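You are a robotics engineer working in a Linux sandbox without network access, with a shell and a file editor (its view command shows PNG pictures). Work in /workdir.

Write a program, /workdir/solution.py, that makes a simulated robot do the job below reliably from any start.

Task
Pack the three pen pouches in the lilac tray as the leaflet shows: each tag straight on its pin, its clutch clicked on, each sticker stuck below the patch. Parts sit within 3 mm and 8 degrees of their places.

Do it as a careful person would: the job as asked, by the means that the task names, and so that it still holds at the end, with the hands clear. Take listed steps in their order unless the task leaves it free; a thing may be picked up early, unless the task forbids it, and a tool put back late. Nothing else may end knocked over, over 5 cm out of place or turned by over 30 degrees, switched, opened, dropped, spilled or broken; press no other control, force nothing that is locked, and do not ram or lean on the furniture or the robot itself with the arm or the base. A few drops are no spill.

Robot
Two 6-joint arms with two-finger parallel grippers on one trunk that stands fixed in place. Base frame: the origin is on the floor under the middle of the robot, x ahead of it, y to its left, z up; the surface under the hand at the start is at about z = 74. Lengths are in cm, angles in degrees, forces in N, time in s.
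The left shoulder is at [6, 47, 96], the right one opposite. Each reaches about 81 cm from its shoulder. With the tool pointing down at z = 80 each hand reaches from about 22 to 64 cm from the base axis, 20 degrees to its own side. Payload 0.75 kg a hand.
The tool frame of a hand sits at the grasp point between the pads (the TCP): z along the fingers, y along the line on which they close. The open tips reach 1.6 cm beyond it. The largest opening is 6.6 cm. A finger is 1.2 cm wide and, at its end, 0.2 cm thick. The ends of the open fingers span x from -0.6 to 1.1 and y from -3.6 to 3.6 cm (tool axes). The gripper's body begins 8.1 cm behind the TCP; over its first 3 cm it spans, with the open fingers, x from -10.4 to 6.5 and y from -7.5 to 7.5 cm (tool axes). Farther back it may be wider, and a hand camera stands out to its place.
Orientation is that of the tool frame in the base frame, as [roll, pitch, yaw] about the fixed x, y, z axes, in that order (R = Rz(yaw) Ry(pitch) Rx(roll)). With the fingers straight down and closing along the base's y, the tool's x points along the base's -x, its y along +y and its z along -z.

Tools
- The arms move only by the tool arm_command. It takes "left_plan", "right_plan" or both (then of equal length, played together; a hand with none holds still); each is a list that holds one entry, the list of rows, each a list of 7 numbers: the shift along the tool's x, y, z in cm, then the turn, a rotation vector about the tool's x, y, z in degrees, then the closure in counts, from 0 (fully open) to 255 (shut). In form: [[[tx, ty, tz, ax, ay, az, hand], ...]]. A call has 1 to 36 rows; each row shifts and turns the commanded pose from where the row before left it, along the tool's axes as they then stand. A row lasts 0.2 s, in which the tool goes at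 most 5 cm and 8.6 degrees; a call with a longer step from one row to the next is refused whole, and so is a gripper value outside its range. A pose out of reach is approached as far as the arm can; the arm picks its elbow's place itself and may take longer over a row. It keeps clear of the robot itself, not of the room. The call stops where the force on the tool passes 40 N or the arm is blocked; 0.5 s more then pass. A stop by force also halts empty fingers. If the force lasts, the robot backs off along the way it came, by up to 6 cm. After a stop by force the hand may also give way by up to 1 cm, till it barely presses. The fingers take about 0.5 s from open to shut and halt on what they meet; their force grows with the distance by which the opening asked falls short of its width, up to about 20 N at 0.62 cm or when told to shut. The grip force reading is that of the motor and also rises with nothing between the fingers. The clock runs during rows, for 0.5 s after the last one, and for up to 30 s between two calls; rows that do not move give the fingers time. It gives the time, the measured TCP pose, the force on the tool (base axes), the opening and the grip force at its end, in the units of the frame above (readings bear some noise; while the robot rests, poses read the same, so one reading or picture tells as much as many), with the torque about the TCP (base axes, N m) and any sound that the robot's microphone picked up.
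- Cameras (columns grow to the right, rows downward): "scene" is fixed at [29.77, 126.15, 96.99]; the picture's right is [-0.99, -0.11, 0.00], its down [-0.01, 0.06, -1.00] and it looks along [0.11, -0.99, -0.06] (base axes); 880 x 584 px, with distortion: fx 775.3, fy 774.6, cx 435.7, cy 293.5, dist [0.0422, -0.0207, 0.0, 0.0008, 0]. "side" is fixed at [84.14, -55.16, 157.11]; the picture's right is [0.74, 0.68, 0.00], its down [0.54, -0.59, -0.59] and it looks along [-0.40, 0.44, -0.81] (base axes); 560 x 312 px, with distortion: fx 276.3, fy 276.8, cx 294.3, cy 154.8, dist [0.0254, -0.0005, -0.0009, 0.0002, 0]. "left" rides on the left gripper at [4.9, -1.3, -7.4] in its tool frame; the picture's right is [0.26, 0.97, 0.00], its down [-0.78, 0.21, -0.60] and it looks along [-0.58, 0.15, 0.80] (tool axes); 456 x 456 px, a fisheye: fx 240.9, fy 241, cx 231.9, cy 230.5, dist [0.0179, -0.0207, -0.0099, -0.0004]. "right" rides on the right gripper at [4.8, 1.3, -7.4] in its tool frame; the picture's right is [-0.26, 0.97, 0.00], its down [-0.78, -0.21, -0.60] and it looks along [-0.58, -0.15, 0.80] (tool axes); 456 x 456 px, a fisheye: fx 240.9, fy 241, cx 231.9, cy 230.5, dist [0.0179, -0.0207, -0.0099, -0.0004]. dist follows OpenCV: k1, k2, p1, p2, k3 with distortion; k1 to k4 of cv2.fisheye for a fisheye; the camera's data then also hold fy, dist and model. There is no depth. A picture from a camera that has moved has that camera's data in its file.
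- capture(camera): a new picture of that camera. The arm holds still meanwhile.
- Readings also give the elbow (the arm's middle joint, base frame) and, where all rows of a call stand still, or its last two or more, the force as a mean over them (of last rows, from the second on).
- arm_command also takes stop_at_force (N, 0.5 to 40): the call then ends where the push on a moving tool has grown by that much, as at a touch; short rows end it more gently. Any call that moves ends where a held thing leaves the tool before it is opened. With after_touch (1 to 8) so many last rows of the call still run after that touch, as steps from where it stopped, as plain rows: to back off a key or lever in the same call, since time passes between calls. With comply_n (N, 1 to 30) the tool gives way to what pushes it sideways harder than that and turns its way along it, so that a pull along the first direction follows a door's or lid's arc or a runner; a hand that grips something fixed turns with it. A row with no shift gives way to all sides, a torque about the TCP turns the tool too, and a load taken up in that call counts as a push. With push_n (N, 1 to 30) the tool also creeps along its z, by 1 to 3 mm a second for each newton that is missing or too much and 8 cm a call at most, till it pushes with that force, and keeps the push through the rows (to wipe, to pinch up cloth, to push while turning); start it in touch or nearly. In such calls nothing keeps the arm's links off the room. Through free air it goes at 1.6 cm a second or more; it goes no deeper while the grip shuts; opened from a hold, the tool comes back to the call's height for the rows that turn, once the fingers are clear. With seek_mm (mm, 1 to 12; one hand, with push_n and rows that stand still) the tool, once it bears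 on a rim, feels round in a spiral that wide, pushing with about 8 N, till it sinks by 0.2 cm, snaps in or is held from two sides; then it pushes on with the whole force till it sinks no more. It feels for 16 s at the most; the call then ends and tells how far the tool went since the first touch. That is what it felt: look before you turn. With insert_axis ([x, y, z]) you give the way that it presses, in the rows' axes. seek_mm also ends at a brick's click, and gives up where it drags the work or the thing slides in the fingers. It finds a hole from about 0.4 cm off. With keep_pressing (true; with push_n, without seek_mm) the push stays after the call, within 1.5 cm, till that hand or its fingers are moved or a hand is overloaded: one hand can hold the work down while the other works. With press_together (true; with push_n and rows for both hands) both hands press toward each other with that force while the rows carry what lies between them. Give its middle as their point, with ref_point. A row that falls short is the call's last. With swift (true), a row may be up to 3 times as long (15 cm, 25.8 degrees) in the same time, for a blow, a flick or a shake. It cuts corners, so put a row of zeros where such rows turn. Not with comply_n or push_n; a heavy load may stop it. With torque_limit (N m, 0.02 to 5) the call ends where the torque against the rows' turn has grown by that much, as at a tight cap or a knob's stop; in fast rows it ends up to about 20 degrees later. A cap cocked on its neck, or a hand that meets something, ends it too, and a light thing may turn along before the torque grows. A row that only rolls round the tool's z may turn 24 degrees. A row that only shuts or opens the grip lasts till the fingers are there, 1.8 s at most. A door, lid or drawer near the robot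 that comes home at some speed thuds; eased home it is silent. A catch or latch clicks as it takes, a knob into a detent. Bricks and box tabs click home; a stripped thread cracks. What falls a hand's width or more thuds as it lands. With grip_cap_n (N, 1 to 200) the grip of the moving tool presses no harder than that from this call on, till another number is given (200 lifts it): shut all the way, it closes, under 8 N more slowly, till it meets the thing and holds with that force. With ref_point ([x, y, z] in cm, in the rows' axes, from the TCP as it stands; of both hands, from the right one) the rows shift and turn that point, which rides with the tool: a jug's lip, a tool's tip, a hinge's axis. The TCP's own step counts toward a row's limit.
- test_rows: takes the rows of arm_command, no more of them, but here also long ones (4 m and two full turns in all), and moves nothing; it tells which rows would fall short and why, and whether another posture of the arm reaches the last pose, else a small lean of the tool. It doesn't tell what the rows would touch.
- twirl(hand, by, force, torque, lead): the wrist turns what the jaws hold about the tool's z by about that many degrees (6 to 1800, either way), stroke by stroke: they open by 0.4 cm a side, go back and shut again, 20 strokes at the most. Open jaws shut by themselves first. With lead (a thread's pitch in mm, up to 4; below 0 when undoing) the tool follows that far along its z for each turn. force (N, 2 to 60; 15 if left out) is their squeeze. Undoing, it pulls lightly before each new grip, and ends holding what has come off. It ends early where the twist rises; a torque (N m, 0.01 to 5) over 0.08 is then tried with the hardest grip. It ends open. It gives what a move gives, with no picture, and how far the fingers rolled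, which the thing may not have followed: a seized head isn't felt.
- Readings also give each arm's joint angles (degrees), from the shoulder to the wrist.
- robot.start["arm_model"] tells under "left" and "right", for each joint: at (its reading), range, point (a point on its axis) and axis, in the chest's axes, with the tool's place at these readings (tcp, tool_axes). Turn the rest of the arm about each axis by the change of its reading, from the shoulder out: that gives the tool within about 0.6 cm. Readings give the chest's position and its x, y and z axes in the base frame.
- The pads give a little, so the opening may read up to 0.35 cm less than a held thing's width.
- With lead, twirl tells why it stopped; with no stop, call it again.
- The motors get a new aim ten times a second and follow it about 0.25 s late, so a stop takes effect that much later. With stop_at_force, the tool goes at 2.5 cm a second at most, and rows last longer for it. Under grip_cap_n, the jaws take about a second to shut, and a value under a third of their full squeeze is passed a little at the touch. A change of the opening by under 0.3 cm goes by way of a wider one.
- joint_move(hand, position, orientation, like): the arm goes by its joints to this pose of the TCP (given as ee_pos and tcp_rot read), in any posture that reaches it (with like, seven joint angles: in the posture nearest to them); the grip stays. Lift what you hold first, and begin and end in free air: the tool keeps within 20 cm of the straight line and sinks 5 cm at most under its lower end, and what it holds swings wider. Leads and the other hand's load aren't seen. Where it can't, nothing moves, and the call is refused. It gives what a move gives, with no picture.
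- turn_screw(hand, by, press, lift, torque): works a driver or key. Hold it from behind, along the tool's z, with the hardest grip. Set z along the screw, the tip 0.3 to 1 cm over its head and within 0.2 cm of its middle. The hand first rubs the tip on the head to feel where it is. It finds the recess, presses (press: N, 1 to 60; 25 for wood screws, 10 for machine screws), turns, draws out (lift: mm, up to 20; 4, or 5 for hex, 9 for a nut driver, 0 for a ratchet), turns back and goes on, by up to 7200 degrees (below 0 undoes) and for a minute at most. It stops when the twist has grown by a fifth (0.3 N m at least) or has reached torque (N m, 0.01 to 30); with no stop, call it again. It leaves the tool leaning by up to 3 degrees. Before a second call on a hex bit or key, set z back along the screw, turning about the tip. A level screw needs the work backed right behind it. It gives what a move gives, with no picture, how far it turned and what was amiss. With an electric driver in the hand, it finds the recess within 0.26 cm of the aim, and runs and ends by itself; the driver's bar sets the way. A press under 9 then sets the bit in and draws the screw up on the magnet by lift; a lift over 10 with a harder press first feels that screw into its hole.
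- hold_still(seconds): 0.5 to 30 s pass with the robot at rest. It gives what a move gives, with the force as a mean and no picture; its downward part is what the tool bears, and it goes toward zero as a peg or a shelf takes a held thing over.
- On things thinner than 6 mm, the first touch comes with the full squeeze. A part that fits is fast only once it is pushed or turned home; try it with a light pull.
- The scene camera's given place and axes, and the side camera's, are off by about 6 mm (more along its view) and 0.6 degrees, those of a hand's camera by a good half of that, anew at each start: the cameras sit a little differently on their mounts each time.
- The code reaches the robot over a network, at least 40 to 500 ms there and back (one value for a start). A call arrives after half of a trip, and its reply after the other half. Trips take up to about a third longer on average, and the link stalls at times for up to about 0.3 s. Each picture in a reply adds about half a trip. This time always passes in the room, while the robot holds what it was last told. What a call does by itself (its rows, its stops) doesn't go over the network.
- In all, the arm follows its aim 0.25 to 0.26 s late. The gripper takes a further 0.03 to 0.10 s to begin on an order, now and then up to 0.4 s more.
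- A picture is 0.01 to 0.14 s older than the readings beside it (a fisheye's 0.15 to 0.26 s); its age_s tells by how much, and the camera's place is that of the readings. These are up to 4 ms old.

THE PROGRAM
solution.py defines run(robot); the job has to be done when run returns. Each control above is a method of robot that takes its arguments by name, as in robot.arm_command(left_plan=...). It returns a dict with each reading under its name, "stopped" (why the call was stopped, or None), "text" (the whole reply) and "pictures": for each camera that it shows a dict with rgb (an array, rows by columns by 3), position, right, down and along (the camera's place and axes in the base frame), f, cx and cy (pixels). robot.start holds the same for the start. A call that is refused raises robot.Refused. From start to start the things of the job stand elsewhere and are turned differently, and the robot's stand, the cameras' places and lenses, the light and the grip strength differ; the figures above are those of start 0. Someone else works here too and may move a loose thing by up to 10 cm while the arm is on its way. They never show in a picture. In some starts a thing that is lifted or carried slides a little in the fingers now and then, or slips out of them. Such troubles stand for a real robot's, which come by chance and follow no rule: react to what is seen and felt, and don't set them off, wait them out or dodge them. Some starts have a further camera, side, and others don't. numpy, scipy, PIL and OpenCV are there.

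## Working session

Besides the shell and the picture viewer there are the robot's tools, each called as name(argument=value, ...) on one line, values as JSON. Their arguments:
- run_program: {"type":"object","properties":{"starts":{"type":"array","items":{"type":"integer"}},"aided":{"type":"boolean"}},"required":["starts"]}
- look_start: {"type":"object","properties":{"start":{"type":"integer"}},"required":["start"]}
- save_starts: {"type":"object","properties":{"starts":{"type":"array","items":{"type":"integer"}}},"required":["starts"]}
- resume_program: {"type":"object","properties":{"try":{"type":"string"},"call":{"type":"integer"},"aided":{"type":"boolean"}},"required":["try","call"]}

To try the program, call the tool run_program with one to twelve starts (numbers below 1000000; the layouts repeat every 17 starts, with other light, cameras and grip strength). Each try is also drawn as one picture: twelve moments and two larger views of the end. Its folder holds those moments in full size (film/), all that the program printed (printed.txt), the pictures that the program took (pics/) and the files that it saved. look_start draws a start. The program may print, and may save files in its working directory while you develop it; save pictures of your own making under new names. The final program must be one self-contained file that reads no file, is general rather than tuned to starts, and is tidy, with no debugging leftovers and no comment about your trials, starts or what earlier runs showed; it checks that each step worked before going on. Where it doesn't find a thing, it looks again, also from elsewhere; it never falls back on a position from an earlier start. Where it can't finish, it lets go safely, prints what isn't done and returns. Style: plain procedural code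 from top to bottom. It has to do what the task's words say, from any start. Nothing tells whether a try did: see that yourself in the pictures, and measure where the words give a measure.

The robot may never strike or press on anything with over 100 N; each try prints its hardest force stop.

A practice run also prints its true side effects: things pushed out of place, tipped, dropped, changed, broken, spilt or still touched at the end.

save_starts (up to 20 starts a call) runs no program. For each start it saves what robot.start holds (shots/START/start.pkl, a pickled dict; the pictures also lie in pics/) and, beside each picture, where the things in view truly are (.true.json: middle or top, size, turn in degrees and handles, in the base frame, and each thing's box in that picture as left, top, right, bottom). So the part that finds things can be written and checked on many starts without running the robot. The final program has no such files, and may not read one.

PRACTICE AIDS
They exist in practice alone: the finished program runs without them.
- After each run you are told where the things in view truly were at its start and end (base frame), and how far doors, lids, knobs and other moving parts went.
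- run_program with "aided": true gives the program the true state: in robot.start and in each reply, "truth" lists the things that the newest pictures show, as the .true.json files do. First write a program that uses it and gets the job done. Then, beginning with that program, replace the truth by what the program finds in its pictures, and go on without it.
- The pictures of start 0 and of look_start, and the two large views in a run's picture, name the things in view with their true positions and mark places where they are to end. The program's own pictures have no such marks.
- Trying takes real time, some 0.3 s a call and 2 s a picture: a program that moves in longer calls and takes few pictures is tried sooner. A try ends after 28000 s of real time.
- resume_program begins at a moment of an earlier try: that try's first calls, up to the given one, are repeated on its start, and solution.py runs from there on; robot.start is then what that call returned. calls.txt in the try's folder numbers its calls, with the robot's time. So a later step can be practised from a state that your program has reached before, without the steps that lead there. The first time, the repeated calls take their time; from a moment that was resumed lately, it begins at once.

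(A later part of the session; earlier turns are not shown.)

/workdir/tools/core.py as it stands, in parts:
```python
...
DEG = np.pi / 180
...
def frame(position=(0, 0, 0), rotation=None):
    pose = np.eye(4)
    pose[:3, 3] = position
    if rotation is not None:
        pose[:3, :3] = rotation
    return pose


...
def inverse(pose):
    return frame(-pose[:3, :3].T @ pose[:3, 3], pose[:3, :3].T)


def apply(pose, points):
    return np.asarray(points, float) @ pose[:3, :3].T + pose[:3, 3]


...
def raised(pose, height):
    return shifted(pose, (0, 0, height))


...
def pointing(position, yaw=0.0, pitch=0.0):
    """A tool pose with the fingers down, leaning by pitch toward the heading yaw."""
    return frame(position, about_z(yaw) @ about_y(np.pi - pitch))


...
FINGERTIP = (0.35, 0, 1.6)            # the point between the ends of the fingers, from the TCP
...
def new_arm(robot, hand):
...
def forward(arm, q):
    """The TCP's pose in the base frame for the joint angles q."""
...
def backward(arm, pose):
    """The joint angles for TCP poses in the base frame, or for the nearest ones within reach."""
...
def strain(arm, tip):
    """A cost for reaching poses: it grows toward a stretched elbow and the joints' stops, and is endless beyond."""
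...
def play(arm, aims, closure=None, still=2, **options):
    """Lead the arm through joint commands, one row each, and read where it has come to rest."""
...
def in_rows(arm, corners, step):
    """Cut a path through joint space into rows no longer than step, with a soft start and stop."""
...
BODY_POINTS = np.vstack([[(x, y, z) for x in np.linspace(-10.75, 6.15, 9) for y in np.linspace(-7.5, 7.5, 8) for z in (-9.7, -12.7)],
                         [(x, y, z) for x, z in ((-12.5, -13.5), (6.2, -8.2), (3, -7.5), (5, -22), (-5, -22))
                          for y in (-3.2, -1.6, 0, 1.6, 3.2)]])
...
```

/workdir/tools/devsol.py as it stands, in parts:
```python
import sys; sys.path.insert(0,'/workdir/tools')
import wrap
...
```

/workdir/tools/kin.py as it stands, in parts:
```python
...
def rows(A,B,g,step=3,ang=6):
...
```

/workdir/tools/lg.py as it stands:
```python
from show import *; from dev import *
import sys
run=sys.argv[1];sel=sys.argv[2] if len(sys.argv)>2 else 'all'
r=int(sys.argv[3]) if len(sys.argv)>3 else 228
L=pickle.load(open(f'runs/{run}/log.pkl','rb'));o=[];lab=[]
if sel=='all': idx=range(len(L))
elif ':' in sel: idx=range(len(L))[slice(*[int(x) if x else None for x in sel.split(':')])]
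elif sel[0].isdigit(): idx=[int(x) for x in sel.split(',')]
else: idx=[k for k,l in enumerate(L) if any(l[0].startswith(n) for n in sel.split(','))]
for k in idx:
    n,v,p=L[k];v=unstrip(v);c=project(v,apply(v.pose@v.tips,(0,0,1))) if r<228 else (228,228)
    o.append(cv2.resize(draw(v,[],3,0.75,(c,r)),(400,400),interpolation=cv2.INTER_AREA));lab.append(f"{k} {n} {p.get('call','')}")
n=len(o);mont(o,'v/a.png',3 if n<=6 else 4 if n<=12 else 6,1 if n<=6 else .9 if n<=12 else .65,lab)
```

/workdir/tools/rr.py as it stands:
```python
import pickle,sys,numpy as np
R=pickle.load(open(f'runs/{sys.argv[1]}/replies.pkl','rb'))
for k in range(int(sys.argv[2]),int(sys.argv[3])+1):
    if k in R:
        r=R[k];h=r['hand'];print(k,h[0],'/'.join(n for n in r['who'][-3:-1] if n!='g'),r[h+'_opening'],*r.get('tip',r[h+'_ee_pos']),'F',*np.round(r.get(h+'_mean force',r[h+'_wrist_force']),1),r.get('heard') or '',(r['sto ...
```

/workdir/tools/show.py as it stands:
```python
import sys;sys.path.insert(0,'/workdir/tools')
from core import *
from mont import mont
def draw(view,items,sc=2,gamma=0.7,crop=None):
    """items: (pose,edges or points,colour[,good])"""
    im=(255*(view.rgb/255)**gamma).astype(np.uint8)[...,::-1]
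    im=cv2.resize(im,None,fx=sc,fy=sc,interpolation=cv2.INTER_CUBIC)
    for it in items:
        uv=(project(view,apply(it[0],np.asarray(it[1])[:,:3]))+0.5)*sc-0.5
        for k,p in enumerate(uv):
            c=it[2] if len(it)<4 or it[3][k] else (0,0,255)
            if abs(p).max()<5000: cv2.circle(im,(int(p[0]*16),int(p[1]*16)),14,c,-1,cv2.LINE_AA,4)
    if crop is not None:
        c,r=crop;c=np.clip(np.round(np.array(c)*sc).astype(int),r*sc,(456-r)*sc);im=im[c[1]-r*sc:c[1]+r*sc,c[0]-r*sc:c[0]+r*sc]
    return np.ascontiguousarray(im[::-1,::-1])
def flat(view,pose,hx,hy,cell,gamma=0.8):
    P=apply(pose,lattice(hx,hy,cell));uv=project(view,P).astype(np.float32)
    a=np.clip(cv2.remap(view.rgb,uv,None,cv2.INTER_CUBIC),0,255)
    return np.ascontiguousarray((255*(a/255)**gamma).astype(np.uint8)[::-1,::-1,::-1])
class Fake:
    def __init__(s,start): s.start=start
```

```bash
cd /workdir; python3 tools/brief.py 044_start36 044_start39 044_start44 044_start46 | cut -c1-260
```

```text
== 044_start36
 [search 55: 14]
55 pouch l (-2,42,0) y6p20>stage y-0p20
82 pouch r (-0,-0,1) y-0p40>red y-0p40 SEEN-NO PICK-NO 6.61
85 pouch r (-0,-0,1) y-0p30>stage y-0p30 SEEN-NO PICK-NO 6.61
87 pouch r (0,-0,2) y-0p40>red y-0p40 !left-tool@100 FORGET [search 104: 3]
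104 pouch r (-0,-0,2) y2p30>red y-0p30 unseen ok(.06,-.07,.01 y0 t0)
127 pouch l (11,25,1) y12p23>blue y0p30 ok(-.04,.00,.05 y-1 t0)
154 pouch l (-11,25,1) y-176p10>black y0p10 ok(-.03,.03,.06 y0 t0)
180 review 
180 tag r (-1,-15,1) y-33p30>stage y11p30 FORGET SEEN-NO PICK-NO 6.6
185 tag r (4,-15,1) y72p30>stage y90p30 FORGET SEEN-NO PICK-NO 6.6
189 tag r (-0,-19,-0) y46p30>stage y90p30
211 tag l (-5,-0,2) y-13p20>black y-51p20 ok(.10,.02,-.01 y-0 t0)
243 tag r (5,-19,-0) y51p40>blue y50p40 ok(.10,.02,-.04 y4 t0)
276 tag r (-7,-19,-0) y52p25>red y52p25 PICK-NO 6.58
292 tag r (-7,-19,-0) y54p25>red y52p25 ok(.13,-.06,-.05 y3 t0)
320 review 
320 clutch l (-18,-9,-1) y-60p20>black y-45p20 shift(0.3,0.0,0.0 y0 t0) !snap@352
354 clutch r (9,-25,-0) y-0p40>blue y44p40 !snap@385
387 clutch r (-7,-43,-1) y-75p30>red y45p30 FORGET SEEN-NO PICK-NO 3.21
391 clutch r (-12,-43,-1) y-90p30>red y45p30 ABORT
== 044_start39
 [search 59: 12]
59 pouch l (9,33,1) y-6p20>red y-0p20 ok(.15,-.04,-.04 y0 t0)
85 pouch l (-0,18,1) y-1p10>blue y0p10 ok(-.00,-.05,.06 y-0 t0)
109 pouch l (-10,26,1) y4p0>black y0p0 ok(.02,.05,.02 y-0 t0)
132 review 
132 tag r (5,-19,-0) y53p45>black y51p45 ok(.10,-.03,-.02 y1 t0)
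165 tag r (-0,-19,-0) y46p25>blue y51p25 ok(.11,-.01,-.04 y0 t0)
192 tag r (-7,-19,-0) y53p10>red y52p10 ok(.10,-.10,-.03 y5 t0)
222 review 
222 straighten  ok(.13,-.07,-.02 y4 t0)
237 clutch l (-15,-8,-1) y-75p10>black y-45p10 FORGET SEEN-NO PICK-NO 3.17
243 clutch l (-19,-14,-1) y-75p10>black y-45p10 SEEN-NO PICK-NO 3.17
245 clutch r (7,-42,-1) y15p10>stage y60p10 SEEN-NO PICK-NO 3.21
249 clutch r (-10,-48,-1) y-0p0>stage y60p0
272 clutch l (-15,-10,-1) y-75p10>black y-45p10 !snap@296
298 clutch l (-19,-14,-1) y-45p40>stage y45p-30 FORGET SEEN-NO PICK-NO 3.22 [search 305: 3]
305 clutch l (-19,-14,-1) y-75p20>blue y-45p20 SEEN-NO PICK-NO 3.22
308 clutch l (-19,-13,-1) y-45p40>stage y45p-30 FORGET SEEN-NO PICK-NO 3.22
312 clutch r (7,-42,-1) y105p41>stage y-45p-30
337 clutch l (-15,-20,-1) y-45p40>stage y-149p-31 home-no PICK-NO 3.22
377 clutch l (-15,-20,-1) y-46p40>stage y-149p-31 home-no PICK-NO 3.22
413 clutch l (-15,-20,-1) y-45p40>stage y-149p-31 home-no PICK-NO 3.22
449 clutch l (-15,-20,-1) y-46p40>stage y-149p-31 home-no PICK-NO 3.22
487 clutch l (-15,-20,-1) y-45p40>stage y-149p-31 home-no PICK-NO 3.22
525 clutch none [search 528: 3]
528 clutch l (-19,-14,-1) y-75p20>blue y-45p20 SEEN-NO PICK-NO 3.2
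531 clutch l (-19,-14,-1) y-45p40>stage y45p-30 FORGET SEEN-NO PICK-NO 3.2
535 clutch none ABORT
== 044_start44
 [search 59: 12]
59 pouch r (6,28,1) y-152p-20>red y-0p-20 shift(-0.8,-0.0,-0.0 y-180 t4) x x x shift(-0.7,0.0,-0.3 y-180 t4) ok(-.03,-.09,-.02 y1 t0)
123 pouch none [search 125: 3]
125 pouch none [search 134: 3]
134 pouch none [search 144: 3]
144 pouch none [search 148: 3]
148 pouch none
148 review 
148 tag r (-0,-18,-0) y46p5>red y52p5 ok(.08,-.05,-.02 y3 t0)
177 review 
177 clutch r (-15,1,-1) y30p0>red y46p0 !snap@203
205 review  ok(.09,-.07,-.06 y3 t0)
208 sticker r (5,-33,-0) y-0p5>red y0p5 shift(0.0,0.0,-0.0 y-10 t1) x shift(0.0,0.0,-0.0 y-10 t1) ok(.05,-.01,-.04 y1 t0)
259 review  ok(.07,-.00,-.06 y-0 t0) ok(.05,.01,-.03 y0 t0)
== 044_start46
 [search 55: 14]
55 pouch l (9,33,1) y-0p10>stage y-0p10
80 pouch r (0,8,1) y-0p10>red y-0p10 ok(.07,-.02,.05 y0 t0)
108 pouch l (-0,18,1) y-1p30>blue y0p30 unseen ok(-.12,.07,.03 y1 t0)
132 pouch l (-9,30,1) y33p10>black y0p10 ok(-.09,-.09,.09 y-0 t0)
158 review 
158 tag r (3,-16,1) y44p20>black y51p20 FORGET SEEN-NO PICK-NO 6.59
163 tag r (-0,-19,-0) y43p15>black y51p15 shift(0.0,-0.0,0.2 y-1 t4) ok(.04,.00,-.03 y1 t0)
189 tag r (5,-19,-0) y50p5>blue y52p5 ok(.06,-.03,-.04 y1 t0)
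220 tag r (-7,-19,-0) y52p5>red y51p5 PICK-NO 6.59
236 tag r (-7,-19,-0) y54p5>red y51p5 ok(.10,-.06,-.03 y4 t0)
266 review 
266 clutch r (14,-6,-1) y75p20>black y45p20 !snap@296
298 clutch r (12,-24,-1) y-0p10>blue y45p10 SEEN-NO PICK-NO 3.21
300 clutch r (-12,-33,-0) y-0p-10>blue y150p-10 !snap@331
333 clutch r (11,-24,-1) y-13p10>stage y45p30
356 clutch r (-15,20,-1) y45p40>stage y104p-31 SEEN-NO PICK-NO 3.23
358 clutch l (-15,20,-1) y44p-30>stage y-59p41 x x x x
526 clutch l (-15,20,-1) y43p-29>stage y-59p41 x x x x
690 clutch l (-15,20,-1) y43p-30>stage y-59p41 x x x x
861 clutch l (-15,20,-1) y44p-31>stage y-59p41 x x x shift(0.3,0.1,-0.0 y0 t0) x
1025 clutch l (-15,20,-1) y45p-29>stage y-59p41 shift(-0.1,0.0,-0.1 y-0 t4)
1075 clutch r (-15,-10,-1) y60p10>red y45p10 !snap@1100 ABORT
```

```bash
cd /workdir && awk '$1>=333 && $1<=420' runs/044_start46/trace.txt | cut -c1-170; python3 tools/rr.py 044_start46 378 400; awk '$1>=220 && $1<=236' runs/044_start46/trace.txt | cut -c1-170;python3 tools/rr.py 044_start46 221 236
```

```text
333 MOVE clutch right 14 (11.93,-24.45,-1.76 y157 t90) y-13p10 > (-15.70,20.00,-1.64 y-135 t110) y45p30
335  seen v57 True (11.96,-24.44,-1.75 y-3 t90) T(12.2,-24.5,-1.8 y167 t86)
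339  home True [ 0.04 -0.01 -0.05] 3c drag 3.4
342  reached True [ 0.07 -0.03 -0.1 ] F 0.6
344  picked (0.12,0.00,0.08 y0 t0) 1.38
346  held v58 (0.00,-0.01,0.03 y0 t0) (-15.34,19.52,1.97 y-138 t110) T(-15.2,19.6,2.0 y-147 t67)
350  home True [ 0.06  0.   -0.02] 3c drag 3.7
354  lowered True [0.11 0.02 0.02] [-2.35 -7.43  3.72]
356 MOVE clutch right 7 (-15.70,20.00,-1.75 y-11 t90) y45p40 > (-15.70,0.00,-1.63 y106 t20) y104p-31
358  seen v59 False (-15.20,20.20,-1.75 y-123 t90) T(-15.2,20.2,-1.8 y-138 t86)
358  picked None 3.23
358 MOVE clutch left 8 (-15.20,20.20,-1.75 y-123 t90) y44p-30 > (-15.70,-10.00,-1.63 y-61 t20) y-59p41
362  seen v60 True (-15.22,20.22,-1.75 y38 t89) T(-15.2,20.2,-1.8 y-138 t86)
364  home True [0.04 0.09 0.14] 1c drag 3.6
367  reached True [-0.04  0.14  0.02] F -0.0
369  picked (-0.16,0.00,0.01 y0 t0) 1.42
371  held v61 (0.03,0.02,-0.03 y0 t0) (-15.98,-9.51,-0.05 y-61 t21) T(-16.0,-9.5,-0.1 y89 t23)
374  home True [ 0.1  -0.01  0.  ] 2c drag 4.0
404  lowered False [-0.1  -0.08  1.2 ] [-0.2  1.5  1.1]
407  held v62 (-0.01,-0.00,-0.01 y0 t0) (-15.80,-9.99,1.26 y-61 t20) T(-15.8,-10.0,1.2 y88 t21)
410  home True [ 0.03 -0.09  0.13] 2c drag 4.3
378 l lower/sink_to 1.42 -15.56 -10.24 -0.36 F -1.2 8.5 4.6  
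379 l lower/sink_to 1.42 -15.57 -10.24 -0.36 F -1.0 7.3 3.5  
380 l lower/sink_to 1.42 -15.58 -10.25 -0.37 F -1.3 7.6 2.6  
381 l lower/sink_to 1.42 -15.58 -10.25 -0.37 F -0.7 7.3 2.9  
382 l lower/sink_to 1.42 -15.58 -10.26 -0.39 F -0.5 6.4 2.6  
383 l lower/sink_to 1.42 -15.59 -10.26 -0.4 F -0.9 6.8 2.8  
384 l lower/sink_to 1.42 -15.59 -10.27 -0.4 F -0.7 6.7 3.6  
385 l lower/sink_to 1.42 -15.58 -10.3 -0.39 F 1.5 0.0 1.9  
386 l lower/sink_to 1.42 -15.59 -10.29 -0.4 F 0.7 -0.5 2.5  
387 l lower/sink_to 1.42 -15.6 -10.29 -0.41 F 1.7 2.0 3.2  
388 l lower/sink_to 1.42 -15.6 -10.29 -0.43 F 0.6 2.3 2.3  
389 l lower/sink_to 1.42 -15.61 -10.29 -0.44 F 0.3 2.1 2.8  
390 l lower/sink_to 1.42 -15.63 -10.29 -0.44 F 0.8 1.8 2.1  
391 l lower/sink_to 1.42 -15.64 -10.29 -0.46 F 0.6 2.6 2.6  
392 l lower/sink_to 1.42 -15.64 -10.29 -0.47 F 0.5 1.8 1.5  
393 l lower/sink_to 1.42 -15.65 -10.29 -0.48 F 0.1 1.7 2.2  
394 l lower/sink_to 1.42 -15.66 -10.29 -0.49 F -0.2 1.6 1.6  
395 l lower/sink_to 1.42 -15.67 -10.29 -0.5 F 0.2 1.6 1.8  
396 l lower/sink_to 1.42 -15.65 -10.27 -0.49 F 0.2 1.4 2.0  
397 l lower/sink_to 1.42 -15.66 -10.27 -0.5 F -1.9 2.3 2.4  
398 l lower/sink_to 1.42 -15.66 -10.27 -0.51 F 0.2 1.9 2.6  
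399 l lower/sink_to 1.42 -15.67 -10.27 -0.52 F 0.3 1.2 2.6  
400 l lower/sink_to 1.42 -15.67 -10.27 -0.52 F 0.1 0.9 2.7  
220  patch (-0.19,-0.02,2.03 y0 t0)
220  CHECK v46 tag blue True (0.06,-0.03,-0.04 y1 t0) T(4.8,0.0,2.1 y2 t0)
220 MOVE tag right 2 (-7.43,-19.02,-0.24 y0 t0) y52p5 > red y51p5
222  seen v47 True (-7.58,-19.05,-0.28 y3 t0) T(-7.6,-19.0,-0.3 y3 t0)
225  home True [-0.02 -0.08 -0.01] 2c drag 3.5
232  reached True [-0.03 -0.09 -0.39] F 0.9
236  picked None 6.59
236 MOVE tag right 2 (-7.58,-19.05,-0.28 y3 t0) y54p5 > red y51p5
221 r travel/go 6.59 -7.29 -18.87 2.56 F 1.7 -0.4 3.0  
223 r travel/go 6.59 -7.59 -19.01 1.95 F 1.0 0.1 3.6  
224 r home_in 6.59 -7.77 -18.79 0.39 F 0.7 1.4 3.5  
225 r home_in 6.59 -7.61 -19.13 0.25 F -0.9 -0.0 3.4  
226 r reach_down/sink_to 6.59 -7.62 -19.16 0.1 F -0.5 0.1 3.6  
227 r reach_down/sink_to 6.59 -7.62 -19.18 -0.13 F -0.5 0.9 3.8  
228 r reach_down/sink_to 6.59 -7.6 -19.16 -0.32 F -0.3 1.1 3.5  
229 r reach_down/sink_to 6.59 -7.57 -19.15 -0.52 F 0.5 1.0 3.8  
230 r reach_down/sink_to 6.59 -7.58 -19.15 -0.71 F 0.4 1.0 3.7  
231 r reach_down/sink_to 6.59 -7.59 -19.14 -0.91 F 0.5 1.2 3.5  
232 r reach_down/sink_to 6.59 -7.61 -19.14 -1.13 F 0.3 1.1 4.4  
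233 r pick 6.24 -7.68 -19.03 -1.15 F 0.4 1.6 5.4  
234 r pick 6.15 -7.65 -19.03 -1.15 F 0.0 2.0 5.6  
235 r pick/let_go 6.59 -7.63 -19.13 -1.13 F -0.6 -0.2 -0.4  
236 r rise/go 6.59 -7.39 -19.06 1.7 F -0.3 -0.1 -6.0  
```

```bash
cd /workdir && awk '$1>=235 && $1<=378' runs/044_start39/trace.txt | cut -c1-170; python3 tools/rr.py 044_start39 340 356
```

```text
237  patch (-0.10,-8.39,2.04 y0 t0)
237  CHECK v50 tag red True (0.13,-0.07,-0.02 y4 t0) T(4.9,-8.4,2.1 y4 t0)
237 MOVE clutch left 0 (-15.51,-8.21,-1.80 y-75 t0) y-75p10 > black y-45p10
243  FORGET clutch
243  seen v52 False (-15.51,-8.21,-1.80 y0 t0) T(-19.4,-14.0,-1.8 y166 t180)
243  picked None 3.17
243 MOVE clutch left 0 (-19.48,-14.16,-1.80 y-75 t0) y-75p10 > black y-45p10
245  seen v53 False (-19.46,-14.01,-1.85 y180 t180) T(-19.4,-14.0,-1.8 y166 t180)
245  picked None 3.17
245 MOVE clutch right 5 (7.62,-42.31,-1.80 y15 t0) y15p10 > (-15.70,-10.00,-1.85 y60 t0) y60p10
249  seen v54 False (7.55,-42.24,-1.84 y-180 t179) T(7.6,-42.1,-1.9 y8 t180)
249  picked None 3.21
249 MOVE clutch right 6 (-10.10,-48.37,-1.80 y0 t0) y-0p0 > (-15.70,-10.00,-1.85 y60 t0) y60p0
251  seen v55 True (-10.15,-48.38,-1.84 y0 t0) T(-10.1,-48.2,-1.9 y-134 t0)
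254  home True [0.1  0.04 0.2 ] 2c drag 3.6
257  reached True [ 0.08 -0.02 -0.  ] F -0.1
259  picked (-0.11,0.00,0.05 y0 t0) 1.44
261  held v56 (-0.05,0.01,0.03 y0 t0) (-13.74,-8.71,-0.17 y60 t1) T(-13.7,-8.7,-0.1 y-74 t1)
265  home True [0.09 0.07 0.25] 3c drag 3.6
270  lowered True [ 0.1   0.09 -0.07] [-2.94 -3.63  4.34]
272 MOVE clutch left 0 (-15.70,-10.00,-1.85 y-75 t0) y-75p10 > black y-45p10
275  seen v57 True (-15.56,-9.89,-1.85 y0 t0) T(-15.5,-9.9,-1.9 y-74 t0)
279  home True [0.07 0.04 0.15] 3c drag 3.5
282  reached True [0.08 0.01 0.07] F -0.0
284  picked (-0.08,0.00,-0.03 y0 t0) 1.42
286  held v58 (-0.01,0.01,-0.07 y0 t0) (6.12,8.37,5.20 y-45 t0) T(6.1,8.3,5.2 y-44 t0)
286  patch (0.02,7.80,1.97 y-0 t0)
289  home True [0.05 0.   0.19] 2c drag 3.4
296   !!  snap ['lower', 'click_on', 'slide']
296  lowered True [ 0.01 -0.05  0.03] [-5.05  4.75  4.57]
298 MOVE clutch left 15 (-19.46,-14.01,-1.85 y135 t180) y-45p40 > (-15.70,15.00,-1.64 y-135 t110) y45p-30
302  FORGET clutch
302  seen v60 False (-19.46,-14.01,-1.85 y180 t180) T(-19.4,-14.0,-1.8 y166 t180)
302  picked None 3.22
305 search c(8,-42) c(6,8) c(-19,-14)
305 MOVE clutch left 0 (-19.45,-14.10,-1.80 y-75 t0) y-75p20 > blue y-45p20
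308  seen v62 False (-19.48,-13.99,-1.84 y180 t180) T(-19.4,-14.0,-1.8 y166 t180)
308  picked None 3.22
308 MOVE clutch left 15 (-19.48,-13.99,-1.84 y135 t180) y-45p40 > (-15.70,15.00,-1.64 y-135 t110) y45p-30
312  FORGET clutch
312  seen v64 False (-19.48,-13.99,-1.84 y180 t180) T(-19.4,-14.0,-1.8 y166 t180)
312  picked None 3.22
312 MOVE clutch right 16 (7.55,-42.24,-1.84 y-75 t179) y105p41 > (-15.70,-20.00,-1.64 y135 t110) y-45p-30
317  seen v66 True (7.52,-42.14,-1.84 y180 t180) T(7.6,-42.1,-1.9 y8 t180)
320  home True [-0.09 -0.09  0.15] 2c drag 3.9
322  reached True [-0.13 -0.1   0.16] F 0.5
324  picked (-0.09,0.00,0.05 y0 t0) 1.44
326  held v67 (0.13,0.03,-0.12 y0 t0) (-13.42,-21.93,1.09 y136 t110) T(-13.3,-21.9,1.0 y-157 t110)
331  home True [0.07 0.05 0.27] 4c drag 4.0
335  lowered True [ 0.08 -0.05  0.06] [-4.69 -2.9   4.05]
337 MOVE clutch left 8 (-15.70,-20.00,-1.75 y-105 t90) y-45p40 > (-15.70,-5.00,-1.63 y-151 t20) y-149p-31
343  seen v69 True (-15.02,-20.26,-1.75 y129 t90) T(-15.0,-20.3,-1.8 y132 t88)
375  home False [ 0.31 -0.13  0.64] 31c drag 5.0
375  reached False [ 0.31 -0.13  1.64] F -3.3
377  picked None 3.22
377 MOVE clutch left 8 (-15.02,-20.26,-1.75 y-51 t90) y-46p40 > (-15.70,-5.00,-1.63 y-151 t20) y-149p-31
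340 l travel/go 3.22 -15.38 -19.46 0.6 F 0.0 -1.7 3.4  
342 l travel/go 3.22 -15.64 -19.98 4.19 F -1.2 5.8 3.2  
344 l travel/go 3.22 -14.74 -20.38 1.15 F -2.6 12.9 4.3  
345 l home_in 3.22 -14.54 -20.33 -0.1 F -2.5 13.8 5.5  
346 l home_in/sink_to 3.22 -14.55 -20.34 -0.1 F -2.1 13.1 4.2  
347 l home_in/sink_to 3.22 -14.56 -20.35 -0.1 F -3.3 12.8 4.5  
348 l home_in/sink_to 3.22 -14.56 -20.36 -0.1 F -1.7 13.4 5.0  
349 l home_in/sink_to 3.22 -14.57 -20.36 -0.1 F -2.0 12.4 4.9  
350 l home_in/sink_to 3.22 -14.56 -20.37 -0.1 F -1.4 11.9 4.6  
351 l home_in/sink_to 3.22 -14.57 -20.38 -0.1 F -1.5 10.5 4.5  
352 l home_in/sink_to 3.22 -14.57 -20.38 -0.11 F -2.1 9.6 4.2  
353 l home_in/sink_to 3.22 -14.57 -20.38 -0.11 F -2.3 10.4 4.7  
354 l home_in/sink_to 3.22 -14.58 -20.39 -0.11 F -1.5 9.9 2.5  
355 l home_in/sink_to 3.22 -14.58 -20.39 -0.11 F -0.7 8.8 4.4  
356 l home_in/sink_to 3.22 -14.58 -20.4 -0.12 F -0.8 10.2 3.9  
```

```bash
cd /workdir && cat > /tmp/j.py <<'E'
import pickle,sys,numpy as np
R=pickle.load(open(f'runs/{sys.argv[1]}/replies.pkl','rb'))
for k in map(int,sys.argv[2].split(',')):
    r=R[k];h=r['hand'];print(k,h,r[h+'_joint angles'],r[h+'_ee_pos'],r[h+'_elbow'],{a:b for a,b in r.items() if not a.startswith(('left','right','chest')) and a not in('who','hand')})
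E
python3 /tmp/j.py 044_start39 340,342,344,345,350,374; python3 /tmp/j.py 044_start46 372,374,376,390,403; python3 - <<'E'
import pickle
d=pickle.load(open('/workdir/shots/0/start.pkl','rb'));print(d['arm_model']['left']['range'])
E
ls runs/044_start39/film; sed -n '344,346p' runs/044_start39/calls.txt | cut -c1-200
```

```text
340 left [78.2, 58.7, 0.0, 56.4, -37.2, 34.9, 55.2] [26.4, -17.06, 78.55] [12.05, 18.92, 106.56] {'stopped': None, 'time_s': 805.0, 'tip': array([-15.38, -19.46,   0.6 ])}
342 left [78.4, 55.5, 0.0, 55.6, -34.1, 37.3, 52.6] [26.18, -17.57, 82.17] [11.69, 19.47, 108.14] {'stopped': None, 'time_s': 807.9, 'tip': array([-15.64, -19.98,   4.19])}
344 left [77.6, 59.7, 0.0, 53.5, -35.4, 34.5, 53.2] [27.07, -17.93, 79.12] [12.44, 18.69, 105.92] {'stopped': None, 'time_s': 810.5, 'tip': array([-14.74, -20.38,   1.15])}
345 left [77.3, 61.2, 0.0, 53.2, -36.1, 33.6, 54.4] [27.26, -17.88, 77.87] [12.42, 18.82, 105.26] {'stopped': None, 'time_s': 812.9, 'tip': array([-14.54, -20.33,  -0.1 ])}
350 left [77.4, 61.3, 0.0, 53.1, -36.1, 33.6, 54.4] [27.24, -17.92, 77.87] [12.32, 18.43, 105.1] {'stopped': None, 'time_s': 816.7, 'tip': array([-14.56, -20.37,  -0.1 ])}
374 left [77.4, 61.5, 0.0, 52.9, -36.2, 33.6, 54.5] [27.14, -17.98, 77.77] [12.43, 18.8, 104.96] {'stopped': None, 'time_s': 835.2, 'tip': array([-14.66, -20.43,  -0.2 ])}
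372 left [74.1, 55.4, 0.0, 61.5, -16.1, 22.9, 25.7] [26.68, -17.65, 79.53] [13.59, 20.04, 108.17] {'stopped': None, 'time_s': 937.9, 'tip': array([-15.56, -10.28,   1.41])}
374 left [74.0, 57.2, 0.0, 61.6, -17.3, 20.9, 26.8] [26.67, -17.6, 77.77] [13.69, 19.35, 107.18] {'stopped': None, 'time_s': 942.3, 'tip': array([-15.52, -10.2 ,  -0.34])}
376 left [74.1, 57.3, 0.0, 61.6, -17.3, 20.9, 26.8] [26.65, -17.61, 77.76] [13.69, 19.35, 107.18] {'stopped': None, 'time_s': 944.2, 'tip': array([-15.55, -10.22,  -0.36])}
390 left [74.2, 57.4, 0.0, 61.5, -17.5, 20.7, 27.0] [26.56, -17.68, 77.67] [14.08, 19.7, 107.2] {'stopped': None, 'time_s': 957.9, 'tip': array([-15.63, -10.29,  -0.44])}
403 left [74.2, 57.5, 0.0, 61.5, -17.5, 20.7, 27.0] [26.48, -17.67, 77.57] [14.08, 19.7, 107.2] {'stopped': None, 'time_s': 970.6, 'tip': array([-15.71, -10.28,  -0.55])}
[[-175.0, 175.0], [-104.0, 70.0], [0.0, 0.0], [2.0, 178.0], [-175.0, 175.0], [-105.0, 126.0], [-175.0, 175.0]]
00_0s.png
01_50s.png
02_74s.png
03_122s.png
04_187s.png
05_235s.png
06_333s.png
07_413s.png
08_572s.png
09_789s.png
10_875s.png
11_1006s.png
344 810.5 s arm_command
345 812.9 s arm_command
346 813.6 s arm_command
```

View /workdir/runs/044_start39/film/10_875s.png

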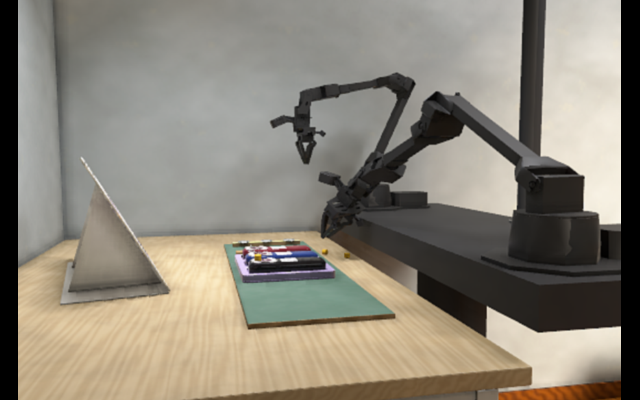

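```bash
cd /workdir && python3 - <<'E'
import cv2
im=cv2.imread('start0/pics/000_scene.png');print(im.shape)
c=im[230:520,420:880];c=(255*(c/255.)**0.55).astype('uint8');c=cv2.resize(c,None,fx=2,fy=2)
for x in range(0,920,100): cv2.putText(c,str(420+x//2),(x,12),0,.4,(0,0,255),1);cv2.line(c,(x,0),(x,20),(0,0,255))
for y in range(0,580,100): cv2.putText(c,str(230+y//2),(0,y+10),0,.4,(0,0,255),1);cv2.line(c,(0,y),(20,y),(0,0,255))
cv2.imwrite('v/a.png',c)
E
cat > solution.py <<'E'
import sys; sys.path.insert(0,'/workdir/tools')
from dev import *
def run(robot):
    arm=new_arm(robot,'left');arm.base=np.eye(4)
    def test(T):
        s=inverse(forward(arm,arm.aim))@T
        r=robot.test_rows(left_plan=[[[*s[:3,3].tolist(),*Rotation.from_matrix(s[:3,:3]).as_rotvec(degrees=True).tolist(),0]]]);return r['text']
    play(arm,in_rows(arm,[arm.q,backward(arm,pointing((32,-5,92),-45*DEG,35*DEG))],3))
    for p,y,pi in (((27.2,-17.9,76),-45,40),((27.2,-17.9,79),-45,40),((30,-17.9,76),-45,40),((26.6,-17.6,76),-59,41),((26.6,-17.6,79),-59,41),((26.6,-5,76),-45,30),((26.6,-5,76),0,30),((30,10,76),0,40),((24,0,76),-75,20)):
        print(p,y,pi,test(pointing(p,y*DEG,pi*DEG))[:330].replace('\n',' '))
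E
```

```text
(584, 880, 3)
```

View /workdir/v/a.png

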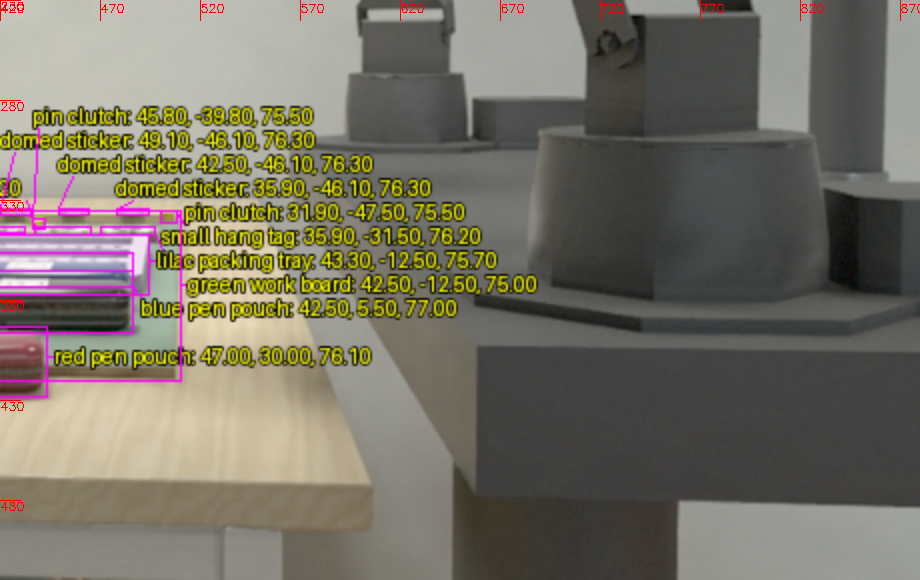

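run_program(starts=[0], aided=true)

```text
start 0: the program ran to its end; ended at 5 s after 10 calls; force stops 0; side effects: none; picture: runs/045_start0/film.png
truly, at the start (base frame, cm): black pen pouch middle [42.1, 14.0, 77.0], turned -88.0 degrees; small hang tag middle [35.9, -31.5, 76.2], turned -87.0 degrees; domed sticker middle [35.9, -46.1, 76.3], turned -90.0 degrees; blue pen pouch middle [42.5, 5.5, 77.0], turned -91.0 degrees; small hang tag middle [42.5, -31.5, 76.2], turned -94.0 degrees; domed sticker middle [42.5, -46.1, 76.3], turned -90.0 degrees; red pen pouch middle [47.0, 30.0, 76.1], turned -83.0 degrees; small hang tag middle [49.1, -31.5, 76.2], turned -88.0 degrees; domed sticker middle [49.1, -46.1, 76.3], turned -90.0 degrees; pin clutch middle [45.8, -39.8, 75.5], turned 151.0 degrees; pin clutch middle [31.9, -47.5, 75.5], turned 128.0 degrees; pin clutch middle [59.0, -52.7, 74.6], turned -105.0 degrees; lilac packing tray middle [43.3, -12.5, 75.7], turned -90.0 degrees; green work board middle [42.5, -12.5, 75.0], turned -90.0 degrees
truly, at the end (base frame, cm): black pen pouch middle [42.1, 14.0, 77.0], turned -88.0 degrees; small hang tag middle [35.9, -31.5, 76.2], turned -87.0 degrees; domed sticker middle [35.9, -46.1, 76.3], turned -90.0 degrees; blue pen pouch middle [42.5, 5.5, 77.0], turned -91.0 degrees; small hang tag middle [42.5, -31.5, 76.2], turned -94.0 degrees; domed sticker middle [42.5, -46.1, 76.3], turned -90.0 degrees; red pen pouch middle [47.0, 30.0, 76.1], turned -83.0 degrees; small hang tag middle [49.1, -31.5, 76.2], turned -88.0 degrees; domed sticker middle [49.1, -46.1, 76.3], turned -90.0 degrees; pin clutch middle [45.8, -39.8, 75.5], turned 151.0 degrees; pin clutch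 middle [31.9, -47.5, 75.5], turned 128.0 degrees; pin clutch middle [59.0, -52.7, 74.6], turned -105.0 degrees; lilac packing tray middle [43.3, -12.5, 75.7], turned -90.0 degrees; green work board middle [42.5, -12.5, 75.0], turned -90.0 degrees; tagging leaflet middle [76.0, -7.2, 87.3], turned -101.0 degrees; black cord spool middle [47.0, 15.0, 54.8], turned -90.0 degrees
(27.2, -17.9, 76) -45 40 left hand would fall short: row 1 (row 1: the arm would meet the robot's body; short by 1.0 cm and 0.0 degrees; no clear posture reaches the last pose from here; it does with the tool turned by [-8.0, 8.0, -10.0] degrees about the base axes)
(27.2, -17.9, 79) -45 40 every row is in reach
(30, -17.9, 76) -45 40 every row is in reach
(26.6, -17.6, 76) -59 41 left hand would fall short: row 1 (row 1: the arm would meet the robot's body; short by 1.8 cm and 1.0 degrees; no clear posture reaches the last pose from here; it does with the tool turned by [-6.0, 10.0, -10.0] degrees about the base axes)
(26.6, -17.6, 79) -59 41 every row is in reach
(26.6, -5, 76) -45 30 every row is in reach
(26.6, -5, 76) 0 30 left hand would fall short: row 1 (row 1: the arm would meet the robot's body; short by 2.0 cm and 5.0 degrees; no clear posture reaches the last pose from here; it does with the tool turned by [-9.0, 11.0, -6.0] degrees about the base axes)
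(30, 10, 76) 0 40 every row is in reach
(24, 0, 76) -75 20 left hand would fall short: row 1 (row 1: the arm would meet the robot's body; short by 1.0 cm and 2.0 degrees; no clear posture reaches the last pose from here; it does with the tool turned by [-4.0, 14.0, -5.0] degrees about the base axes)
```

```bash
cd /workdir && cat > solution.py <<'E'
import sys; sys.path.insert(0,'/workdir/tools')
from dev import *
def run(robot):
    rng=np.random.default_rng(0);out=[]
    for hand,sg in (('left',1),('right',-1)):
        arm=new_arm(robot,hand);arm.base=np.eye(4)
        play(arm,in_rows(arm,[arm.q,backward(arm,pointing((34,sg*10,95),0,10*DEG))],3))
        n=0
        while n<170:
            T=pointing((rng.uniform(20,33),sg*rng.uniform(-20,55),rng.uniform(75.5,82)),rng.uniform(-170,170)*DEG,rng.uniform(-35,47)*DEG)
            P=apply(T@frame(FINGERTIP),BODY_POINTS);c=np.maximum(P[:,0]-18,P[:,2]-83.5).min()
            if not -2<c<5 or strain(arm,T@frame(FINGERTIP))>3: continue
            q=backward(arm,T);path=[forward(arm,x) for x in np.linspace(arm.aim,backward(arm,raised(T,14)),6)]+[T];rows=[]
            for a,b in zip(path[:-1],path[1:]):
                s=inverse(a)@b;rows.append([*s[:3,3].tolist(),*Rotation.from_matrix(s[:3,:3]).as_rotvec(degrees=True).tolist(),0])
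            try: t=robot.test_rows(**{hand+'_plan':[rows]})['text']
            except robot.Refused: continue
            out.append((hand,T,q,t));n+=1
        play(arm,in_rows(arm,[arm.q,backward(arm,pointing((30,sg*47,105),0,0))],3))
    pickle.dump(out,open('probe.pkl','wb'))
E
```

```text
(no output)
```

run_program(starts=[0], aided=true)

```text
start 0: the program ran to its end; ended at 68 s after 344 calls; force stops 0; side effects: none; picture: runs/046_start0/film.png
truly, at the start (base frame, cm): black pen pouch middle [42.1, 14.0, 77.0], turned -88.0 degrees; small hang tag middle [35.9, -31.5, 76.2], turned -87.0 degrees; domed sticker middle [35.9, -46.1, 76.3], turned -90.0 degrees; blue pen pouch middle [42.5, 5.5, 77.0], turned -91.0 degrees; small hang tag middle [42.5, -31.5, 76.2], turned -94.0 degrees; domed sticker middle [42.5, -46.1, 76.3], turned -90.0 degrees; red pen pouch middle [47.0, 30.0, 76.1], turned -83.0 degrees; small hang tag middle [49.1, -31.5, 76.2], turned -88.0 degrees; domed sticker middle [49.1, -46.1, 76.3], turned -90.0 degrees; pin clutch middle [45.8, -39.8, 75.5], turned 151.0 degrees; pin clutch middle [31.9, -47.5, 75.5], turned 128.0 degrees; pin clutch middle [59.0, -52.7, 74.6], turned -105.0 degrees; lilac packing tray middle [43.3, -12.5, 75.7], turned -90.0 degrees; green work board middle [42.5, -12.5, 75.0], turned -90.0 degrees
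truly, at the end (base frame, cm): black pen pouch middle [42.1, 14.0, 77.0], turned -88.0 degrees; small hang tag middle [35.9, -31.5, 76.2], turned -87.0 degrees; domed sticker middle [35.9, -46.1, 76.3], turned -90.0 degrees; blue pen pouch middle [42.5, 5.5, 77.0], turned -91.0 degrees; small hang tag middle [42.5, -31.5, 76.2], turned -94.0 degrees; domed sticker middle [42.5, -46.1, 76.3], turned -90.0 degrees; red pen pouch middle [47.0, 30.0, 76.1], turned -83.0 degrees; small hang tag middle [49.1, -31.5, 76.2], turned -88.0 degrees; domed sticker middle [49.1, -46.1, 76.3], turned -90.0 degrees; pin clutch middle [45.8, -39.8, 75.5], turned 151.0 degrees; pin clutch middle [31.9, -47.5, 75.5], turned 128.0 degrees; pin clutch middle [59.0, -52.7, 74.6], turned -105.0 degrees
```

```bash
cd /workdir && cat > /tmp/p.py <<'E'
import sys; sys.path.insert(0,'/workdir/tools')
from dev import *
D=pickle.load(open('runs/046_start0/probe.pkl','rb'));rows=[]
import re,collections
print(collections.Counter(re.sub(r'[\d.\-]+','#',t)[:80] for _,_,_,t in D).most_common(6))
for h,T,q,t in D:
    bad='body' in t and 'row 6' in t
    if 'reach' not in t[:25] and not bad: continue
    P=apply(T@frame(FINGERTIP),BODY_POINTS);d=np.maximum(P[:,0]-18,P[:,2]-83.5);k=d.argmin()
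    rows.append((d[k],bad,h[0],BODY_POINTS[k],T[1,3],P[k]))
rows.sort(key=lambda r:r[0])
for lo in np.arange(-2,5,.5):
    s=[r for r in rows if lo<=r[0]<lo+.5];print(lo,len(s),sum(r[1] for r in s))
for r in [r for r in rows if r[1]][-12:]: print(round(r[0],1),*r[2:4],round(r[4]),r[5])
print()
for r in [r for r in rows if not r[1]][:6]: print(round(r[0],1),*r[2:4],round(r[4]),r[5])
E
python3 /tmp/p.py
```

```text
[('every row is in reach', 248), ("right hand would fall short: row # (row #: the arm would meet the robot's body; ", 44), ("left hand would fall short: row # (row #: the arm would meet the robot's body; s", 33), ('left hand would fall short: row #, #, #, # (row #: the arm would meet the other ', 7), ('left hand would fall short: row #, #, # (row #: the arm would meet the other arm', 3), ('left hand would fall short: row # (row #: the arm would meet the other arm; shor', 3)]
-2.0 11 7
-1.5 25 17
-1.0 15 6
-0.5 14 5
0.0 26 6
0.5 21 7
1.0 24 5
1.5 34 3
2.0 22 4
2.5 34 5
3.0 35 7
3.5 21 5
4.0 21 0
4.5 22 0
3.1 r [ 3.  -3.2 -7.5] -26 [ 16.09 -25.94  86.58]
3.1 r [ 3.  -3.2 -7.5] -30 [ 16.85 -27.19  86.62]
3.2 l [ 3.   0.  -7.5] 14 [20.65 11.75 86.73]
3.3 l [ 3.  -3.2 -7.5] -1 [17.02  1.18 86.76]
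3.3 l [-10.75  -7.5   -9.7 ] 41 [18.32 52.69 86.79]
3.3 r [ 3.   3.2 -7.5] -30 [ 20.   -34.47  86.8 ]
3.3 r [-10.75  -7.5   -9.7 ] -37 [ 12.18 -32.23  86.8 ]
3.6 r [-10.75  -7.5   -9.7 ] -44 [ 17.48 -34.54  87.06]
3.6 r [-10.75   1.07  -9.7 ] -29 [ 20.97 -17.19  87.08]
3.8 r [-8.64  7.5  -9.7 ] -32 [ 20.67 -19.14  87.29]
3.9 r [ 3.   3.2 -7.5] -29 [ 21.89 -33.45  86.7 ]
4.0 r [ 3.   1.6 -7.5] -34 [ 20.74 -38.13  87.46]

-1.9 l [-10.75  -7.5   -9.7 ] 43 [13.68 35.98 81.55]
-1.9 r [ 6.2 -3.2 -8.2] -13 [ 15.58 -11.88  81.56]
-1.9 l [-10.75  -7.5   -9.7 ] 31 [12.58 24.2  81.6 ]
-1.5 r [ 6.15  7.5  -9.7 ] 20 [16.16 18.09 81.99]
-1.5 l [-8.64 -7.5  -9.7 ] 15 [16.55  3.86 81.19]
-1.2 l [  6.15  -5.36 -12.7 ] -6 [ 16.7  -11.39  82.26]
```

```bash
cd /workdir && cat > /tmp/p.py <<'E'
import sys; sys.path.insert(0,'/workdir/tools')
from dev import *
D=[(h,T@frame(FINGERTIP),'body' in t,t) for h,T,q,t in pickle.load(open('runs/046_start0/probe.pkl','rb')) if 'other' not in t]
bad=np.array([d[2] for d in D]);print(len(D),bad.sum())
G=np.array(list(product(np.arange(-14,14.1,1),np.arange(-9,9.1,1),np.arange(-24,-2,1.))))
for X,Z in ((17,83.5),(18,83.5),(19,83.5),(18,82.5),(18,84.5)):
  M=[]
  for h,T,b,t in D:
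    P=apply(T,G*(1,1 if h=='left' else -1,1));a,c=P[:,0]-X,P[:,2]-Z
    M.append(np.where((a>0)&(c>0),np.hypot(a,c),np.maximum(a,c)))
  M=np.array(M);r=M[~bad].min(axis=0);hit=(M<r)&bad[:,None];left=bad.copy();print(X,Z)
  for k in range(4):
    s=(hit&left[:,None]).sum(axis=0);j=s.argmax();print('  ',G[j],round(r[j],1),s[j]);left&=~hit[:,j]
  print('  left',left.sum(),[np.round(D[i][1][:3,3]) for i in np.nonzero(left)[0]][:5])
E
python3 /tmp/p.py
```

```text
325 77
17 83.5
   [-1. -3. -6.] 3.4 33
   [ 0.  3. -7.] 3.6 25
   [  0.  -3. -12.] 5.1 6
   [ 0. -8. -3.] -1.1 3
  left 10 [array([26., 41., 78.]), array([24., 49., 77.]), array([24., 37., 77.]), array([21., 27., 76.]), array([24., 36., 76.])]
18 83.5
   [-1. -3. -5.] 2.0 31
   [ 0.  2. -7.] 3.6 25
   [ 1. -6. -8.] 0.7 8
   [ 6. -4. -9.] -0.4 3
  left 10 [array([26., 41., 78.]), array([24., 37., 77.]), array([24., 25., 76.]), array([21., 43., 79.]), array([24., 36., 76.])]
19 83.5
   [ 0. -4. -3.] -0.0 29
   [ 0.  2. -6.] 2.4 26
   [ 0. -3. -7.] 1.9 8
   [-2.  4. -9.] 2.6 3
  left 11 [array([26., 41., 78.]), array([28., -5., 79.]), array([26.,  8., 75.]), array([24., 37., 77.]), array([21., 27., 76.])]
18 82.5
   [ 0. -3. -4.] 2.1 33
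   [ 0.  2. -6.] 3.5 26
   [ 1. -6. -7.] 0.7 8
   [-14.  -1. -24.] 9.1 2
  left 8 [array([26., 41., 78.]), array([28., -5., 79.]), array([26.,  8., 75.]), array([24., 37., 77.]), array([24., 25., 76.])]
18 84.5
   [-1. -3. -7.] 2.5 31
   [-1.  2. -8.] 3.4 23
   [  0.  -3. -12.] 3.7 6
   [ 0. -4. -3.] 1.0 4
  left 13 [array([26., 41., 78.]), array([24., 49., 77.]), array([24., 37., 77.]), array([21., 27., 76.]), array([24., 25., 76.])]
```

```bash
cd /workdir && cat > /tmp/p.py <<'E'
import sys; sys.path.insert(0,'/workdir/tools')
from dev import *
D=[(h,T@frame(FINGERTIP),'body' in t,t,q) for h,T,q,t in pickle.load(open('runs/046_start0/probe.pkl','rb')) if 'other' not in t]
B=np.array([(0,3,-6.5,3.8),(0,-3,-6.5,3.8),(0,3,-12,5.2),(0,-3,-12,5.2),(1,6,-8,1),(1,-6,-8,1),(6,0,-9,1.5),(0,3,-3.5,1),(0,-3,-3.5,1)])
out=[]
for h,T,b,t,q in D:
    P=apply(T,B[:,:3]);a,c=P[:,0]-18,P[:,2]-83.5;d=(np.where((a>0)&(c>0),np.hypot(a,c),np.maximum(a,c))-B[:,3]).min()
    Q=apply(T,BODY_POINTS);e=np.maximum(np.hypot(Q[:,0]-6,abs(Q[:,1])-47),Q[:,2]-86).min()
    out.append((d,e,b,h,T[:3,3],q/DEG))
for lo in np.arange(-3,3,.5):
    s=[r for r in out if lo<=r[0]<lo+.5];print(lo,len(s),sum(r[2] for r in s))
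for r in out:
    if r[2] and r[0]>0: print(round(r[0],1),round(r[1],1),r[3][0],r[4].round(),r[5].round())
print(sorted(round(r[1],1) for r in out if not r[2])[:20])
E
python3 /tmp/p.py
```

```text
-3.0 10 10
-2.5 13 11
-2.0 14 12
-1.5 24 20
-1.0 18 7
-0.5 12 1
0.0 17 0
0.5 18 0
1.0 22 1
1.5 20 1
2.0 15 1
2.5 18 0
2.4 6.9 l [26. 41. 78.] [ 16.  -2. 155.   2.  22. 170.]
1.3 7.8 l [24. 37. 77.] [  30.    4.  152.    0.   25. -166.]
2.0 8.0 r [ 25. -37.  77.] [  29.    2.  152.   -1.   25. -164.]
3.0 32.5 r [32.  6. 76.] [ 74.  63.  45. -30.  75. -79.]
4.7 7.6 r [ 28. -44.  79.] [  10.   -3.  154.   -7.   23. -153.]
[np.float64(6.7), np.float64(6.9), np.float64(8.3), np.float64(8.6), np.float64(9.1), np.float64(9.2), np.float64(9.3), np.float64(10.3), np.float64(10.4), np.float64(10.7), np.float64(10.8), np.float64(10.9), np.float64(11.1), np.float64(11.4), np.float64(11.5), np.float64(11.6), np.float64(11.6), np.float64(11.8), np.float64(11.8), np.float64(11.9)]
```

```bash
cd /workdir
python3 tools/lg.py 044_start39 51,52,53,59,60,63,64,65
```

```text
(no output)
```

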